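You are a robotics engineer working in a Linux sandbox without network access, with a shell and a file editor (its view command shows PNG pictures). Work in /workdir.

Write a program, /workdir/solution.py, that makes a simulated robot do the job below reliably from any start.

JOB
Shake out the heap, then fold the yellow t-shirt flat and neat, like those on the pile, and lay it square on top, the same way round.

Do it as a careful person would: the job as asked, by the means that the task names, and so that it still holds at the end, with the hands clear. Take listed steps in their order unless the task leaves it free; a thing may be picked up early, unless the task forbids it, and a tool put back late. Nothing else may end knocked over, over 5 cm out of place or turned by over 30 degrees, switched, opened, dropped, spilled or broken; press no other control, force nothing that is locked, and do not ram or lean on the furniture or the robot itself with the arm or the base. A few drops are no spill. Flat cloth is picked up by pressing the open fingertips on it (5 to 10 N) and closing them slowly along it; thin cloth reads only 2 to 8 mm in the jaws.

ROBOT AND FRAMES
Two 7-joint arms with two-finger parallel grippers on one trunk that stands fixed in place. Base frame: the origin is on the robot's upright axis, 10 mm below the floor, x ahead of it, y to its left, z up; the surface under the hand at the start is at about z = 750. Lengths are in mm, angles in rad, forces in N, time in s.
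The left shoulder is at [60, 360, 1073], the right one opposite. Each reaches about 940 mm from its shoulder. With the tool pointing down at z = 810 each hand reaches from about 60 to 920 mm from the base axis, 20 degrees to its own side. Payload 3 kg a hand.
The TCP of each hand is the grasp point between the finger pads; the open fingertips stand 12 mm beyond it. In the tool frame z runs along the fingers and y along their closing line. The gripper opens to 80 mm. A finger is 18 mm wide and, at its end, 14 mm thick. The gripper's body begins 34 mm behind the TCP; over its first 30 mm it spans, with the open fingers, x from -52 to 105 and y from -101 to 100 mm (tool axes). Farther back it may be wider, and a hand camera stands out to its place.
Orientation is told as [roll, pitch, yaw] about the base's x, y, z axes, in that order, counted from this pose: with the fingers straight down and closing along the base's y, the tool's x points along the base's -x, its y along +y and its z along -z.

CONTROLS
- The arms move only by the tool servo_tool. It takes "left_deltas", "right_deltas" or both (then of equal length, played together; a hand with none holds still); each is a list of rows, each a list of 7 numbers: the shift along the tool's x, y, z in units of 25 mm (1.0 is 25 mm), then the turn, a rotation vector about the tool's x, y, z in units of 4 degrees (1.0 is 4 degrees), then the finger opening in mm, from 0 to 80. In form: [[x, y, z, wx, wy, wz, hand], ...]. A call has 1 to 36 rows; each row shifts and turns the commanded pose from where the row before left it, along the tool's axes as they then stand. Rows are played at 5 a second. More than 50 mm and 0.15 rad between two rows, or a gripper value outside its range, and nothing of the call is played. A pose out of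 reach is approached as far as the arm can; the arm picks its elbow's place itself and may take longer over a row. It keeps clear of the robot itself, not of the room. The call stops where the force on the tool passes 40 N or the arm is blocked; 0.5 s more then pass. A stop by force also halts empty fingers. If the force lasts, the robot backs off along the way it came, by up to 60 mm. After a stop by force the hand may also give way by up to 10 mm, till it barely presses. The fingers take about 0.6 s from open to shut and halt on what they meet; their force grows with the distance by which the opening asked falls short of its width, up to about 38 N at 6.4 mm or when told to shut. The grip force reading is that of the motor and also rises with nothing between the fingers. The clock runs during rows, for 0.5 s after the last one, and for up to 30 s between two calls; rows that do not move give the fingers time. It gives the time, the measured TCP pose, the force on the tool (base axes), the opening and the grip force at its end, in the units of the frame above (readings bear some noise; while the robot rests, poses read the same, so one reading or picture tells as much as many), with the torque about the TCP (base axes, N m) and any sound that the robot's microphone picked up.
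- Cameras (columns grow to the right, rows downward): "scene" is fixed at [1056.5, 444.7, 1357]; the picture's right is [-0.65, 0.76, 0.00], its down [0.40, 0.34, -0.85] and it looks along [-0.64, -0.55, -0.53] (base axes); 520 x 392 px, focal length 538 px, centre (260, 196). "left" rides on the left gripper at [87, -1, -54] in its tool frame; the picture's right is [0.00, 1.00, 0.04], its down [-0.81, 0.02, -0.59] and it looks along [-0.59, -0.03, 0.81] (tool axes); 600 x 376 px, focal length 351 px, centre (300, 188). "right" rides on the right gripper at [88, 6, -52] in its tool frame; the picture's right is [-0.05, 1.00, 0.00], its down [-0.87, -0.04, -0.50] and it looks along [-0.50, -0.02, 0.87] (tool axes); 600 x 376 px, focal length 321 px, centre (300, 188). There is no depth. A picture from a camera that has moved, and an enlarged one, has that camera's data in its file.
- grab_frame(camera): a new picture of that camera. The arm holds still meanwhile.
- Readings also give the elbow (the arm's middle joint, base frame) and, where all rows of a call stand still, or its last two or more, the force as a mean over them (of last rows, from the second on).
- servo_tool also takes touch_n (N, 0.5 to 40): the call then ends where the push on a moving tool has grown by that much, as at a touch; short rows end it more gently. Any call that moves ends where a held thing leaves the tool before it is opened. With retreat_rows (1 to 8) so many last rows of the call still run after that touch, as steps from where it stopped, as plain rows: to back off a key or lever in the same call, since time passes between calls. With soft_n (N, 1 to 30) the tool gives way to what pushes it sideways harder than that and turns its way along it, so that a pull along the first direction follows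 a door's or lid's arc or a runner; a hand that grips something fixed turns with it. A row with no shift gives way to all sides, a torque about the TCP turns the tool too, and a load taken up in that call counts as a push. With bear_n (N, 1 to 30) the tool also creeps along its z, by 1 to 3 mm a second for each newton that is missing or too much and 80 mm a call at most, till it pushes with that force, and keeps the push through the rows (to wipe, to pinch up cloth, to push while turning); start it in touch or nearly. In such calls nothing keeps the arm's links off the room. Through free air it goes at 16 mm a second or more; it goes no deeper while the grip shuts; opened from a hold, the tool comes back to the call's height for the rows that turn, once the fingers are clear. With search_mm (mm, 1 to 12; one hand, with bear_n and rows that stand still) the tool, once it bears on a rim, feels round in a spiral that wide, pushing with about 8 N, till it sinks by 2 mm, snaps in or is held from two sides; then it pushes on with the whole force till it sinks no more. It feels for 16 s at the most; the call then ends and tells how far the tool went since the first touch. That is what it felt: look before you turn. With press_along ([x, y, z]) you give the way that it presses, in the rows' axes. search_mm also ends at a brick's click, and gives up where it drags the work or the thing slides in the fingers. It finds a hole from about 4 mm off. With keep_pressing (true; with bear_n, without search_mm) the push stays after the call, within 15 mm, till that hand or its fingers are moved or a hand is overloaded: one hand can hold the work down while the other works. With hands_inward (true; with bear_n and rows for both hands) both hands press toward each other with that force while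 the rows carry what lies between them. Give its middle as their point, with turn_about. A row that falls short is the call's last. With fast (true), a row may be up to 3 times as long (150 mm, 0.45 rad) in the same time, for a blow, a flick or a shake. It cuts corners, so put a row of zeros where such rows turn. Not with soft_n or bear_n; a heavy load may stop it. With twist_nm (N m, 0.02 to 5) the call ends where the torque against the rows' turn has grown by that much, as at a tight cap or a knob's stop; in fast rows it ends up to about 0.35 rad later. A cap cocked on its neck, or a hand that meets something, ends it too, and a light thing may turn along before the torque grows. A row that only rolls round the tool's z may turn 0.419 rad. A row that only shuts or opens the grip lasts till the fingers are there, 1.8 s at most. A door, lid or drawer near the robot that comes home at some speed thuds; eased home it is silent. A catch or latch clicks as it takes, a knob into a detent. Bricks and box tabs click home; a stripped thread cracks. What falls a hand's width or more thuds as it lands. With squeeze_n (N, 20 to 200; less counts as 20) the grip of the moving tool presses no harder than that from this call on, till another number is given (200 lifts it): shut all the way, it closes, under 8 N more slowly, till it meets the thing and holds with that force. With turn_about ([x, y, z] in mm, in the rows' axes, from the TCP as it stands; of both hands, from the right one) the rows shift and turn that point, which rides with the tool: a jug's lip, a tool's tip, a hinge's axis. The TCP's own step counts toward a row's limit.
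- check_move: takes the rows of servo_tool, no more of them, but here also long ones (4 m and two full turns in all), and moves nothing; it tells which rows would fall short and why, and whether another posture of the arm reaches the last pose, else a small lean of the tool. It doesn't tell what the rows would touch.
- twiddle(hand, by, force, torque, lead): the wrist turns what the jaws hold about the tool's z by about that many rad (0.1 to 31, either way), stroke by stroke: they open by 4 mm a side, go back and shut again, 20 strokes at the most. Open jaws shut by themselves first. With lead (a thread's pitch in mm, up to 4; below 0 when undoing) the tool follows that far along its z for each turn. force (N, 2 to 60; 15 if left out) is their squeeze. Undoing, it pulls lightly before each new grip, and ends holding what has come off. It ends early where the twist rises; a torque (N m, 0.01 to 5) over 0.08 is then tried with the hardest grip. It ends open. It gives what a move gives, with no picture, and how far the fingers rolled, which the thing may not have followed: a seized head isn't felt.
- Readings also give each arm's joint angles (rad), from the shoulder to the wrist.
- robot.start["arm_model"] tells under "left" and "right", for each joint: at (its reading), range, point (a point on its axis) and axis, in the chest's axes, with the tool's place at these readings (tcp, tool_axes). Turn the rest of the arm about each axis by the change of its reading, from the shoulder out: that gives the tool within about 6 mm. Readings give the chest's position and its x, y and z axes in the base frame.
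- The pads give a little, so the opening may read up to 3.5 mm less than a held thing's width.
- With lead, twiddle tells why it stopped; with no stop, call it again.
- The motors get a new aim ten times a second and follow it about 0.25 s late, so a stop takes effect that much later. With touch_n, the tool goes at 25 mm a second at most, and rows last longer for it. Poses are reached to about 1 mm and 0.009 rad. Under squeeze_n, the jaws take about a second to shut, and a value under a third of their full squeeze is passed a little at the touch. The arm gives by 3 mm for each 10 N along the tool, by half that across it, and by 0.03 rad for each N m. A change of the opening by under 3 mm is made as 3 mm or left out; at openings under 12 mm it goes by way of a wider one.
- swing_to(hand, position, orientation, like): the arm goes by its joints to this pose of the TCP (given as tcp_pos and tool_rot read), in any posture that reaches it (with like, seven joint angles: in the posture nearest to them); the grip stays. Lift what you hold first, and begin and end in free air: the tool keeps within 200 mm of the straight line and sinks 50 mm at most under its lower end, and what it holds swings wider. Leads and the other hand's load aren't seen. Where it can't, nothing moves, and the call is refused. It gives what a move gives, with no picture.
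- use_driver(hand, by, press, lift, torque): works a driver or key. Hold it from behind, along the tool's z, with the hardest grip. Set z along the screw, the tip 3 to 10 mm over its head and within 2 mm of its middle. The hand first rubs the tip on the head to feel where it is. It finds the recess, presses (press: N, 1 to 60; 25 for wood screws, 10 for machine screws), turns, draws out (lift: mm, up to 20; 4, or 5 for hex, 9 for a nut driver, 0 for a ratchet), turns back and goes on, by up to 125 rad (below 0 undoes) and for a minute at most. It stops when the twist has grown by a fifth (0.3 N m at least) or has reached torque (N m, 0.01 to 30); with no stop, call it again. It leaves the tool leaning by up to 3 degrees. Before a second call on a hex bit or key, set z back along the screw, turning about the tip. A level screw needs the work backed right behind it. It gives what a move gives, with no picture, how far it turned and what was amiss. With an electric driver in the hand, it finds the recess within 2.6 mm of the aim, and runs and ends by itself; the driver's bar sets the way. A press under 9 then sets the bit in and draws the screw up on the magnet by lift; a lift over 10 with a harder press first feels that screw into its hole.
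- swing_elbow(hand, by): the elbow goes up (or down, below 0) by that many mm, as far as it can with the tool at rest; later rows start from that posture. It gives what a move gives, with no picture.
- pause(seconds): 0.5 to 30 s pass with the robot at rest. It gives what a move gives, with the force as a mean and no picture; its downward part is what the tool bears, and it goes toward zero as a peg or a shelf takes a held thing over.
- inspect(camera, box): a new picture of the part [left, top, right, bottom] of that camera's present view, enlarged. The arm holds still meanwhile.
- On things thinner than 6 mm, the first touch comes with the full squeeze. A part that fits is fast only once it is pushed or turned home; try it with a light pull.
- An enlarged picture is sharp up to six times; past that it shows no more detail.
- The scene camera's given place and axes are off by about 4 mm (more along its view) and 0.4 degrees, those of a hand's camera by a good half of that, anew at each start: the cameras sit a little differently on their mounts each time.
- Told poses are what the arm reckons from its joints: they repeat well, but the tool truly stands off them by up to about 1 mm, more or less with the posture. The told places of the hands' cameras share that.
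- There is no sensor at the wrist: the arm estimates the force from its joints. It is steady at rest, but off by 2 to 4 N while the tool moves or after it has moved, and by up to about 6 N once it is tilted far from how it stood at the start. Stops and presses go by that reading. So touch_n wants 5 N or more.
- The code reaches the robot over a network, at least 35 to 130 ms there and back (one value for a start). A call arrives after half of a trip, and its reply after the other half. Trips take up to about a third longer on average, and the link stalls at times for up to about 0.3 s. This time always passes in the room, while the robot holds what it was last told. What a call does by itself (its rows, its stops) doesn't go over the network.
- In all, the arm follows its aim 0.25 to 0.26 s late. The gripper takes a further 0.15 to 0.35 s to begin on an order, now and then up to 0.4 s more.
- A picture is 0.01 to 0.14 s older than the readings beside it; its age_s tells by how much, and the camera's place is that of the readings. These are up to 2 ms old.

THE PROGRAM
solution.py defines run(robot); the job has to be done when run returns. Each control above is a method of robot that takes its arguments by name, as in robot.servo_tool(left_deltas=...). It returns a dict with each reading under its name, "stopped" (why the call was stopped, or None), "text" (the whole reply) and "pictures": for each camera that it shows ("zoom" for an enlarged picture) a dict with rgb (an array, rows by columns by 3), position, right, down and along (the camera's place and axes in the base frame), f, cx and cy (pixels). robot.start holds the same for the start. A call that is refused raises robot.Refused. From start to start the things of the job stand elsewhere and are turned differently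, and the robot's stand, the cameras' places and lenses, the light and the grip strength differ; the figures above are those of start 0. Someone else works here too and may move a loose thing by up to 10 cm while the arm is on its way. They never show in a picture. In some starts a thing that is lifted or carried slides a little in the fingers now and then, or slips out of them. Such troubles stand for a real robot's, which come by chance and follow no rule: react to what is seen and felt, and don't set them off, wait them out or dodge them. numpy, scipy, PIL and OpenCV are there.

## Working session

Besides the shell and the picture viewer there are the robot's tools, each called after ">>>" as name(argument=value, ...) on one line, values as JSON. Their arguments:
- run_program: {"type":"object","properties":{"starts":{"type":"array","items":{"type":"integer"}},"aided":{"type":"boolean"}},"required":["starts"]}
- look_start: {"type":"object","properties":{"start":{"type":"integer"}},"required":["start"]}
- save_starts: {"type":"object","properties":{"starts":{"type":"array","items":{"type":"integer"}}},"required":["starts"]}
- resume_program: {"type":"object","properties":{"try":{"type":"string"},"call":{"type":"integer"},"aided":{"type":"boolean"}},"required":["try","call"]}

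Start 0 reads:
time_s: 0.0
left_tcp_pos: [572.7, 276.1, 999.4]
left_tool_rot: [0.0, 0.0, 0.0]
left_force: [0.0, 0.0, 0.0]
left_torque: [0.0, 0.0, 0.0]
left_opening: 80.0
left_grip_force: 0.1
left_joint angles: [0.11, 0.003, 0.052, 2.262, 0.0, 0.876, 0.162]
left_elbow: [143.2, 346.9, 1389.0]
right_tcp_pos: [656.1, -218.0, 1088.3]
right_tool_rot: [0.0, 0.0, 0.0]
right_force: [0.0, 0.0, 0.0]
right_torque: [0.0, 0.0, 0.0]
right_opening: 80.0
right_grip_force: 0.1
right_joint angles: [0.157, 0.185, 0.082, 1.787, -0.016, 1.171, 0.244]
right_elbow: [196.0, -332.0, 1369.0]
chest position: [0.0, -0.0, 1072.9]
chest axes: [[1.0, 0.0004, 0.0], [-0.0004, 1.0, 0.0], [0.0, 0.0, 1.0]]
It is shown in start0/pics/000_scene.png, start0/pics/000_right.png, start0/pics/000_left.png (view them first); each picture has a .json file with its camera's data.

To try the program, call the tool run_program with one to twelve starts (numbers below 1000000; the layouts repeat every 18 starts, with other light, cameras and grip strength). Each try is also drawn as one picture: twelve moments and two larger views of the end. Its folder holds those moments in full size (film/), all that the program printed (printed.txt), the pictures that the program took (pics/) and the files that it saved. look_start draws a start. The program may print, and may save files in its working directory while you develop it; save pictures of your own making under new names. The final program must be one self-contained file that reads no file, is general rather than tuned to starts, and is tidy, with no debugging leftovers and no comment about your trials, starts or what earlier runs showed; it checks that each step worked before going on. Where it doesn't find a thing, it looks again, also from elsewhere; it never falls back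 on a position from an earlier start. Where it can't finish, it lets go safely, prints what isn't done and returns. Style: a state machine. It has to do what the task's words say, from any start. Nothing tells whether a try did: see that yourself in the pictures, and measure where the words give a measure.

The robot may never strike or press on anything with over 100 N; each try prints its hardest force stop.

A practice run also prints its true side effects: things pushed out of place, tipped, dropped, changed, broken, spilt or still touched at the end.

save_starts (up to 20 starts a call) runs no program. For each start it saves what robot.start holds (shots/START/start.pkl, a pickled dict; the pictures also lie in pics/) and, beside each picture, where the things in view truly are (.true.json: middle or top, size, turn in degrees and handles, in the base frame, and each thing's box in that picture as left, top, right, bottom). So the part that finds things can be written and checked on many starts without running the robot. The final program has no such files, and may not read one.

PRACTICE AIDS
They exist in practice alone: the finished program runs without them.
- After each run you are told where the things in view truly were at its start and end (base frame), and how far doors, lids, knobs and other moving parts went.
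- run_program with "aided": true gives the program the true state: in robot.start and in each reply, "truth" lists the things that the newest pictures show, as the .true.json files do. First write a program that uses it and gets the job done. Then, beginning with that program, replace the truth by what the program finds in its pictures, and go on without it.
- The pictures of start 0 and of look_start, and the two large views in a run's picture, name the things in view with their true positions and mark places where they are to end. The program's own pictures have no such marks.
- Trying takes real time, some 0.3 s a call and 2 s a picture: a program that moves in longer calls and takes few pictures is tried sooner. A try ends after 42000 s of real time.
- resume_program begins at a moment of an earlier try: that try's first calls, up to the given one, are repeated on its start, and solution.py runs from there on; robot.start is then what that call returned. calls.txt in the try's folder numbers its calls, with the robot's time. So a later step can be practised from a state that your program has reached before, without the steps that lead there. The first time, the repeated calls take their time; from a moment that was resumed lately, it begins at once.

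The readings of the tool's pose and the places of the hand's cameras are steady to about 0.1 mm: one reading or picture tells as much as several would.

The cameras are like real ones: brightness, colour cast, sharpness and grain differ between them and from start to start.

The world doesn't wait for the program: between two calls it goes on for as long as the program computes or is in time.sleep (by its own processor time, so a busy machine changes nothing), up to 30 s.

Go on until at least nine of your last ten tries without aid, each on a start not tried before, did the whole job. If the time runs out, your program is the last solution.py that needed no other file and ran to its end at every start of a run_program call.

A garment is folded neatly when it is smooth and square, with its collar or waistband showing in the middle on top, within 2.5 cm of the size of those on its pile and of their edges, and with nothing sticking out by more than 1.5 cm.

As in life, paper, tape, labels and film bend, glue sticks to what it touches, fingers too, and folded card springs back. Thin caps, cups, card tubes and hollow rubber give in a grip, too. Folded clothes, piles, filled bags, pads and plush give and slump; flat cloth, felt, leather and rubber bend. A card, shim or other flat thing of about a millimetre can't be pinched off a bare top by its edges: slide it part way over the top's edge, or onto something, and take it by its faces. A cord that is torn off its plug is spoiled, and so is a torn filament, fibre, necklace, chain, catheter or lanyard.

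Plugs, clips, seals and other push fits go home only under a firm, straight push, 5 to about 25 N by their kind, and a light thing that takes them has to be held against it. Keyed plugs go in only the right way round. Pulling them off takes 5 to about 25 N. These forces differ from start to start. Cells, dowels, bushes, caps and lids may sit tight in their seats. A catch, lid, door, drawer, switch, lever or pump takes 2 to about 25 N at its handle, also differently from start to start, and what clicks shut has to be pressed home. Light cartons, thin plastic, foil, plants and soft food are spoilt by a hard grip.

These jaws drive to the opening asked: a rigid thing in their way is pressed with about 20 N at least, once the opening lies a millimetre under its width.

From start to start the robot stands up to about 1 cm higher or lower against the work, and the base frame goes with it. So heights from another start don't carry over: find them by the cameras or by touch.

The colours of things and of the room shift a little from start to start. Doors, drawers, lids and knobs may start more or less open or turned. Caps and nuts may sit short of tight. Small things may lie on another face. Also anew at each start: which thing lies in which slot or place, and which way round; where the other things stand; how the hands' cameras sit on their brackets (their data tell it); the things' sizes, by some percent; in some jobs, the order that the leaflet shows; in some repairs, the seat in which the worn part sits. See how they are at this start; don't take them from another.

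```bash
cd /workdir; ls -laR . | head -50; cat start0/pics/*.json; nproc; free -g; python3 -V; pip list 2>/dev/null
```

```text
.:
total 16
drwxr-xr-x  4 agent agent 4096 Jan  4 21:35 .
drwxr-xr-x 22 root  root  4096 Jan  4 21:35 ..
drwxr-xr-x  2 agent agent 4096 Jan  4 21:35 pics
drwxr-xr-x  3 agent agent 4096 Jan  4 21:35 start0

./pics:
total 8
drwxr-xr-x 2 agent agent 4096 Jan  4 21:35 .
drwxr-xr-x 4 agent agent 4096 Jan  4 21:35 ..

./start0:
total 12
drwxr-xr-x 3 agent agent 4096 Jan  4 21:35 .
drwxr-xr-x 4 agent agent 4096 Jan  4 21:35 ..
drwxr-xr-x 2 agent agent 4096 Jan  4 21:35 pics

./start0/pics:
total 992
drwxr-xr-x 2 agent agent   4096 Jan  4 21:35 .
drwxr-xr-x 3 agent agent   4096 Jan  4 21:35 ..
-rw-r--r-- 1 agent agent    195 Jan  1  1970 000_left.json
-rw-r--r-- 1 agent agent 350984 Jan  1  1970 000_left.png
-rw-r--r-- 1 agent agent    197 Jan  1  1970 000_right.json
-rw-r--r-- 1 agent agent 337165 Jan  1  1970 000_right.png
-rw-r--r-- 1 agent agent    196 Jan  1  1970 000_scene.json
-rw-r--r-- 1 agent agent 300736 Jan  1  1970 000_scene.png
{"position": [486.4, 275.6, 1054.0], "right": [0.0018, 0.9993, -0.0369], "down": [0.8064, 0.0204, 0.591], "along": [0.5914, -0.0308, -0.8058], "f": 351.2, "cx": 300.0, "cy": 188.0, "age_s": 0.05}{"position": [569.0, -213.0, 1140.7], "right": [0.0468, 0.9989, 0.0016], "down": [0.8673, -0.0414, 0.496], "along": [0.4954, -0.0218, -0.8684], "f": 320.8, "cx": 300.0, "cy": 188.0, "age_s": 0.026}{"position": [1056.5, 444.7, 1357.0], "right": [-0.6516, 0.7585, 0.0], "down": [0.3994, 0.3431, -0.8502], "along": [-0.6449, -0.554, -0.5265], "f": 538.5, "cx": 260.0, "cy": 196.0, "age_s": 0.026}2
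               total        used        free      shared  buff/cache   available
Mem:               3           0           3           0           0           3
Swap:              0           0           0
Python 3.13.15
```

View /workdir/start0/pics/000_scene.png

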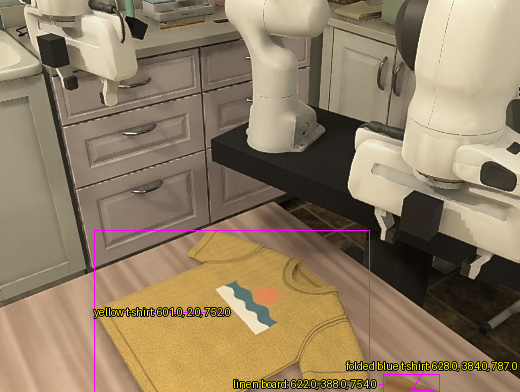

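View /workdir/start0/pics/000_left.png

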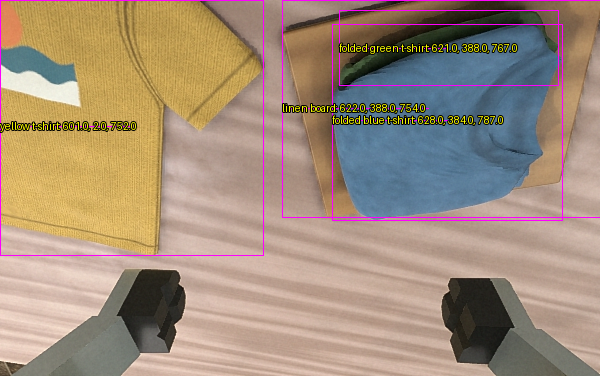

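View /workdir/start0/pics/000_right.png

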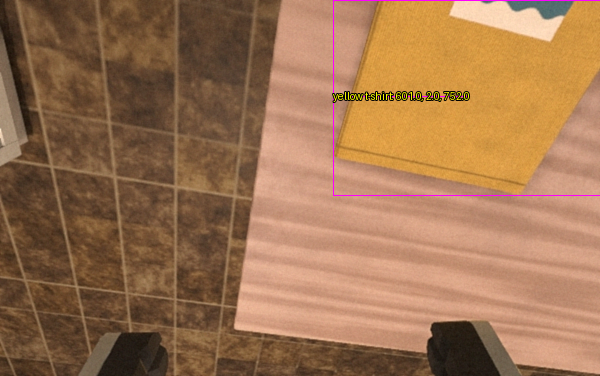

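>>> save_starts(starts=[0,1,2,3,4,5,6,7,8,9,10,11,12,13,14,15,16,17])

```text
shots/0: start.pkl, pics/000_scene.true.json, pics/000_right.true.json, pics/000_left.true.json
shots/1: start.pkl, pics/000_scene.true.json, pics/000_right.true.json, pics/000_left.true.json
shots/2: start.pkl, pics/000_scene.true.json, pics/000_right.true.json, pics/000_left.true.json
shots/3: start.pkl, pics/000_scene.true.json, pics/000_right.true.json, pics/000_left.true.json
shots/4: start.pkl, pics/000_scene.true.json, pics/000_right.true.json, pics/000_left.true.json
shots/5: start.pkl, pics/000_scene.true.json, pics/000_right.true.json, pics/000_left.true.json
shots/6: start.pkl, pics/000_scene.true.json, pics/000_right.true.json, pics/000_left.true.json
shots/7: start.pkl, pics/000_scene.true.json, pics/000_right.true.json, pics/000_left.true.json
shots/8: start.pkl, pics/000_scene.true.json, pics/000_right.true.json, pics/000_left.true.json
shots/9: start.pkl, pics/000_scene.true.json, pics/000_right.true.json, pics/000_left.true.json
shots/10: start.pkl, pics/000_scene.true.json, pics/000_right.true.json, pics/000_left.true.json
shots/11: start.pkl, pics/000_scene.true.json, pics/000_right.true.json, pics/000_left.true.json
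shots/12: start.pkl, pics/000_scene.true.json, pics/000_right.true.json, pics/000_left.true.json
shots/13: start.pkl, pics/000_scene.true.json, pics/000_right.true.json, pics/000_left.true.json
shots/14: start.pkl, pics/000_scene.true.json, pics/000_right.true.json, pics/000_left.true.json
shots/15: start.pkl, pics/000_scene.true.json, pics/000_right.true.json, pics/000_left.true.json
shots/16: start.pkl, pics/000_scene.true.json, pics/000_right.true.json, pics/000_left.true.json
shots/17: start.pkl, pics/000_scene.true.json, pics/000_right.true.json, pics/000_left.true.json
```

>>> look_start(start=1)

```text
time_s: 0.0
left_tcp_pos: [634.1, 224.7, 1060.1]
left_tool_rot: [0.0, 0.0, 0.0]
left_force: [0.0, 0.0, 0.0]
left_torque: [0.0, 0.0, 0.0]
left_opening: 80.0
left_grip_force: 0.0
left_joint angles: [0.126, 0.136, 0.112, 1.925, -0.017, 1.08, 0.244]
left_elbow: [181.9, 335.0, 1375.1]
right_tcp_pos: [488.0, -238.8, 1071.6]
right_tool_rot: [0.0, 0.0, 0.0]
right_force: [0.0, 0.0, 0.0]
right_torque: [0.0, 0.0, 0.0]
right_opening: 80.0
right_grip_force: 0.1
right_joint angles: [0.126, -0.311, 0.141, 2.402, 0.049, 1.049, 0.236]
right_elbow: [39.8, -351.0, 1399.0]
chest position: [-0.0, -0.0, 1073.2]
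chest axes: [[1.0, 0.0005, 0.0], [-0.0005, 1.0, 0.0], [0.0, 0.0, 1.0]]
pictures: runs/002_start1/pics/000_scene.png, runs/002_start1/pics/000_right.png, runs/002_start1/pics/000_left.png
```

```bash
cd /workdir; ls shots/0 shots/0/pics; cat shots/0/pics/*.true.json; echo; cat shots/1/pics/*.true.json; python3 -c "
import pickle
d=pickle.load(open('shots/0/start.pkl','rb'))
for k,v in d.items():
    if k!='pictures': print(k,v)
print(d['pictures'].keys(), d['pictures']['left'].keys())
import cv2,scipy,numpy;print(cv2.__version__,scipy.__version__,numpy.__version__)
"
cat > mont.py <<E
import cv2,numpy as np,sys
for k in range(3):
    rows=[]
    for s in range(k*6,k*6+6):
        ims=[cv2.imread(f'shots/{s}/pics/000_{c}.png') for c in ('scene','right','left')]
        ims=[cv2.resize(i,(int(i.shape[1]*300/i.shape[0]),300)) for i in ims]
        r=np.hstack(ims);cv2.putText(r,str(s),(5,30),0,1,(0,0,255),2);rows.append(r)
    cv2.imwrite(f'pics/m{k}.png',np.vstack(rows))
E
python3 mont.py; which gcc g++ cc clang; python3 -c "import mujoco"; python3 -c "import numba"; python3 -c "import matplotlib"
```

```text
shots/0:
pics
start.pkl

shots/0/pics:
000_left.json
000_left.png
000_left.true.json
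000_right.json
000_right.png
000_right.true.json
000_scene.json
000_scene.png
000_scene.true.json
{"time_s": 0.0, "things": [{"name": "yellow t-shirt", "centre": [601.0, 2.0, 752.0], "corners": [[742.0, -176.0, 752.0], [812.0, 84.0, 754.0], [571.0, 226.0, 753.0], [462.0, -177.0, 753.0]], "top_z": 759.0, "own_corners": [[742.0, -176.0, 752.0], [812.0, 84.0, 754.0], [571.0, 226.0, 753.0], [462.0, -177.0, 753.0]], "lies_open": 1.0, "neck": [446.0, 44.0, 752.0], "box": [0, 0, 263, 255]}, {"name": "folded blue t-shirt", "centre": [628.0, 384.0, 787.0], "corners": [[702.0, 311.0, 789.0], [689.0, 465.0, 796.0], [549.0, 456.0, 793.0], [596.0, 284.0, 789.0]], "top_z": 797.0, "box": [332, 24, 562, 220]}, {"name": "folded green t-shirt", "centre": [621.0, 388.0, 767.0], "corners": [[691.0, 312.0, 771.0], [685.0, 466.0, 776.0], [545.0, 463.0, 774.0], [584.0, 290.0, 771.0]], "top_z": 777.0, "box": [339, 10, 558, 85]}, {"name": "linen board", "centre": [622.0, 388.0, 754.0], "size": [200.0, 240.0, 8.0], "yaw": 13.0, "tilt": 0, "foot_top_z": [750.0, 758.0], "box": [282, 0, 600, 217]}]}{"time_s": 0.0, "things": [{"name": "yellow t-shirt", "centre": [601.0, 2.0, 752.0], "corners": [[742.0, -176.0, 752.0], [812.0, 84.0, 754.0], [571.0, 226.0, 753.0], [462.0, -177.0, 753.0]], "top_z": 759.0, "own_corners": [[742.0, -176.0, 752.0], [812.0, 84.0, 754.0], [571.0, 226.0, 753.0], [462.0, -177.0, 753.0]], "lies_open": 1.0, "neck": [446.0, 44.0, 752.0], "box": [333, 0, 600, 195]}, {"name": "folded blue t-shirt", "centre": [628.0, 384.0, 787.0], "corners": [[702.0, 311.0, 789.0], [689.0, 465.0, 796.0], [549.0, 456.0, 793.0], [596.0, 284.0, 789.0]], "top_z": 797.0}, {"name": "folded green t-shirt", "centre": [621.0, 388.0, 767.0], "corners": [[691.0, 312.0, 771.0], [685.0, 466.0, 776.0], [545.0, 463.0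, 774.0], [584.0, 290.0, 771.0]], "top_z": 777.0}, {"name": "linen board", "centre": [622.0, 388.0, 754.0], "size": [200.0, 240.0, 8.0], "yaw": 13.0, "tilt": 0, "foot_top_z": [750.0, 758.0]}]}{"time_s": 0.0, "things": [{"name": "yellow t-shirt", "centre": [601.0, 2.0, 752.0], "corners": [[742.0, -176.0, 752.0], [812.0, 84.0, 754.0], [571.0, 226.0, 753.0], [462.0, -177.0, 753.0]], "top_z": 759.0, "own_corners": [[742.0, -176.0, 752.0], [812.0, 84.0, 754.0], [571.0, 226.0, 753.0], [462.0, -177.0, 753.0]], "lies_open": 1.0, "neck": [446.0, 44.0, 752.0], "box": [94, 230, 369, 392]}, {"name": "folded blue t-shirt", "centre": [628.0, 384.0, 787.0], "corners": [[702.0, 311.0, 789.0], [689.0, 465.0, 796.0], [549.0, 456.0, 793.0], [596.0, 284.0, 789.0]], "top_z": 797.0, "box": [411, 390, 435, 392]}, {"name": "folded green t-shirt", "centre": [621.0, 388.0, 767.0], "corners": [[691.0, 312.0, 771.0], [685.0, 466.0, 776.0], [545.0, 463.0, 774.0], [584.0, 290.0, 771.0]], "top_z": 777.0}, {"name": "linen board", "centre": [622.0, 388.0, 754.0], "size": [200.0, 240.0, 8.0], "yaw": 13.0, "tilt": 0, "foot_top_z": [750.0, 758.0], "box": [383, 374, 439, 392]}]}
{"time_s": 0.0, "things": [{"name": "yellow t-shirt", "centre": [677.0, 28.0, 736.0], "corners": [[888.0, 110.0, 738.0], [647.0, 253.0, 737.0], [537.0, -151.0, 737.0], [817.0, -150.0, 736.0]], "top_z": 743.0, "own_corners": [[817.0, -150.0, 736.0], [888.0, 110.0, 738.0], [647.0, 253.0, 737.0], [537.0, -151.0, 737.0]], "lies_open": 1.0, "neck": [522.0, 70.0, 735.0], "box": [0, 0, 349, 230]}, {"name": "folded blue t-shirt", "centre": [748.0, 481.0, 770.0], "corners": [[851.0, 493.0, 773.0], [723.0, 579.0, 780.0], [642.0, 463.0, 777.0], [806.0, 393.0, 773.0]], "top_z": 781.0, "box": [455, 73, 600, 231]}, {"name": "folded green t-shirt",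 "centre": [740.0, 477.0, 751.0], "corners": [[844.0, 485.0, 755.0], [720.0, 576.0, 760.0], [634.0, 465.0, 758.0], [794.0, 387.0, 755.0]], "top_z": 761.0, "box": [448, 59, 600, 185]}, {"name": "linen board", "centre": [741.0, 478.0, 738.0], "size": [200.0, 240.0, 8.0], "yaw": 64.0, "tilt": 0, "foot_top_z": [734.0, 742.0], "box": [403, 0, 600, 238]}]}{"time_s": 0.0, "things": [{"name": "yellow t-shirt", "centre": [677.0, 28.0, 736.0], "corners": [[888.0, 110.0, 738.0], [647.0, 253.0, 737.0], [537.0, -151.0, 737.0], [817.0, -150.0, 736.0]], "top_z": 743.0, "own_corners": [[817.0, -150.0, 736.0], [888.0, 110.0, 738.0], [647.0, 253.0, 737.0], [537.0, -151.0, 737.0]], "lies_open": 1.0, "neck": [522.0, 70.0, 735.0], "box": [321, 119, 598, 330]}, {"name": "folded blue t-shirt", "centre": [748.0, 481.0, 770.0], "corners": [[851.0, 493.0, 773.0], [723.0, 579.0, 780.0], [642.0, 463.0, 777.0], [806.0, 393.0, 773.0]], "top_z": 781.0}, {"name": "folded green t-shirt", "centre": [740.0, 477.0, 751.0], "corners": [[844.0, 485.0, 755.0], [720.0, 576.0, 760.0], [634.0, 465.0, 758.0], [794.0, 387.0, 755.0]], "top_z": 761.0}, {"name": "linen board", "centre": [741.0, 478.0, 738.0], "size": [200.0, 240.0, 8.0], "yaw": 64.0, "tilt": 0, "foot_top_z": [734.0, 742.0], "box": [592, 298, 600, 310]}]}{"time_s": 0.0, "things": [{"name": "yellow t-shirt", "centre": [677.0, 28.0, 736.0], "corners": [[888.0, 110.0, 738.0], [647.0, 253.0, 737.0], [537.0, -151.0, 737.0], [817.0, -150.0, 736.0]], "top_z": 743.0, "own_corners": [[817.0, -150.0, 736.0], [888.0, 110.0, 738.0], [647.0, 253.0, 737.0], [537.0, -151.0, 737.0]], "lies_open": 1.0, "neck": [522.0, 70.0, 735.0], "box": [213, 243, 520, 392]}, {"name": "folded blue t-shirt", "centre": [748.0, 481.0, 770.0], "corners": [[851.0, 493.0, 773.0], [723.0,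 579.0, 780.0], [642.0, 463.0, 777.0], [806.0, 393.0, 773.0]], "top_z": 781.0, "box": [445, 173, 520, 222]}, {"name": "folded green t-shirt", "centre": [740.0, 477.0, 751.0], "corners": [[844.0, 485.0, 755.0], [720.0, 576.0, 760.0], [634.0, 465.0, 758.0], [794.0, 387.0, 755.0]], "top_z": 761.0, "box": [440, 188, 520, 230]}, {"name": "linen board", "centre": [741.0, 478.0, 738.0], "size": [200.0, 240.0, 8.0], "yaw": 64.0, "tilt": 0, "foot_top_z": [734.0, 742.0], "box": [411, 172, 520, 251]}]}stopped None
text time_s: 0.0
left_tcp_pos: [572.7, 276.1, 999.4]
left_tool_rot: [0.0, 0.0, 0.0]
left_force: [0.0, 0.0, 0.0]
left_torque: [0.0, 0.0, 0.0]
left_opening: 80.0
left_grip_force: 0.1
left_joint angles: [0.11, 0.003, 0.052, 2.262, 0.0, 0.876, 0.162]
left_elbow: [143.2, 346.9, 1389.0]
right_tcp_pos: [656.1, -218.0, 1088.3]
right_tool_rot: [0.0, 0.0, 0.0]
right_force: [0.0, 0.0, 0.0]
right_torque: [0.0, 0.0, 0.0]
right_opening: 80.0
right_grip_force: 0.1
right_joint angles: [0.157, 0.185, 0.082, 1.787, -0.016, 1.171, 0.244]
right_elbow: [196.0, -332.0, 1369.0]
chest position: [0.0, -0.0, 1072.9]
chest axes: [[1.0, 0.0004, 0.0], [-0.0004, 1.0, 0.0], [0.0, 0.0, 1.0]]
time_s 0.0
left_tcp_pos [572.7, 276.1, 999.4]
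left_tool_rot [0.0, 0.0, 0.0]
left_force [0.0, 0.0, 0.0]
left_torque [0.0, 0.0, 0.0]
left_opening 80.0
left_grip_force 0.1
left_joint angles [0.11, 0.003, 0.052, 2.262, 0.0, 0.876, 0.162]
left_elbow [143.2, 346.9, 1389.0]
right_tcp_pos [656.1, -218.0, 1088.3]
right_tool_rot [0.0, 0.0, 0.0]
right_force [0.0, 0.0, 0.0]
right_torque [0.0, 0.0, 0.0]
right_opening 80.0
right_grip_force 0.1
right_joint angles [0.157, 0.185, 0.082, 1.787, -0.016, 1.171, 0.244]
right_elbow [196.0, -332.0, 1369.0]
chest position [0.0, -0.0, 1072.9]
chest axes [[1.0, 0.0004, 0.0], [-0.0004, 1.0, 0.0], [0.0, 0.0, 1.0]]
arm_model {'left': {'at': [0.11048, 0.00384, 0.05201, 2.26107, -0.00035, 0.87703, 0.16301], 'range': [[-2.86234, 2.86234], [-1.72788, 1.72788], [-2.86234, 2.86234], [0.10472, 3.03687], [-2.86234, 2.86234], [-0.57596, 3.12414], [-3.64774, 2.07694]], 'point': [[60.0, 360.0, 0.0], [60.0, 360.0, 0.0], [61.2, 359.9, 316.0], [142.6, 346.5, 315.7], [486.0, 290.2, 133.4], [486.0, 290.2, 133.4], [572.8, 275.9, 26.4]], 'axis': [[0.0, 0.0, -1.0], [0.1103, 0.9939, 0.0], [-0.0039, 0.0004, -1.0], [0.1618, 0.9868, -0.0002], [-0.7584, 0.1245, 0.6398], [0.162, 0.9868, 0.0001], [0.0003, -0.0001, 1.0]], 'slides': [False, False, False, False, False, False, False], 'tcp': [572.7, 276.0, -73.6], 'tool_axes': [[-1.0, -0.0002, 0.0003], [-0.0002, 1.0, 0.0001], [-0.0003, 0.0001, -1.0]]}, 'right': {'at': [0.15743, 0.18413, 0.08203, 1.78652, -0.01641, 1.17146, 0.24452], 'range': [[-2.86234, 2.86234], [-1.72788, 1.72788], [-2.86234, 2.86234], [0.10472, 3.03687], [-2.86234, 2.86234], [-0.57596, 3.12414], [-3.64774, 2.07694]], 'point': [[60.0, -360.0, 0.0], [60.0, -360.0, 0.0], [117.2, -350.9, 310.7], [195.9, -331.6, 295.6], [570.7, -239.5, 222.3], [570.7, -239.5, 222.3], [656.1, -218.3, 115.3]], 'axis': [[0.0, 0.0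, 1.0], [-0.1567, 0.9876, 0.0], [0.1809, 0.0287, 0.9831], [-0.2357, 0.9717, 0.015], [0.894, 0.2229, -0.3887], [-0.2419, 0.9703, -0.0001], [0.0001, 0.0, -1.0]], 'slides': [False, False, False, False, False, False, False], 'tcp': [656.1, -218.3, 15.3], 'tool_axes': [[-1.0, 0.0002, -0.0001], [0.0002, 1.0, 0.0], [0.0001, 0.0, -1.0]]}}
dict_keys(['scene', 'right', 'left']) dict_keys(['position', 'right', 'down', 'along', 'f', 'cx', 'cy', 'age_s', 'rgb'])
4.12.0 1.16.1 2.3.5which: no gcc in (/usr/local/sbin:/usr/local/bin:/usr/sbin:/usr/bin:/sbin:/bin)
which: no g++ in (/usr/local/sbin:/usr/local/bin:/usr/sbin:/usr/bin:/sbin:/bin)
which: no cc in (/usr/local/sbin:/usr/local/bin:/usr/sbin:/usr/bin:/sbin:/bin)
which: no clang in (/usr/local/sbin:/usr/local/bin:/usr/sbin:/usr/bin:/sbin:/bin)
Traceback (most recent call last):
  File "<string>", line 1, in <module>
    import numba
ModuleNotFoundError: No module named 'numba'
Traceback (most recent call last):
  File "<string>", line 1, in <module>
    import matplotlib
ModuleNotFoundError: No module named 'matplotlib'
```

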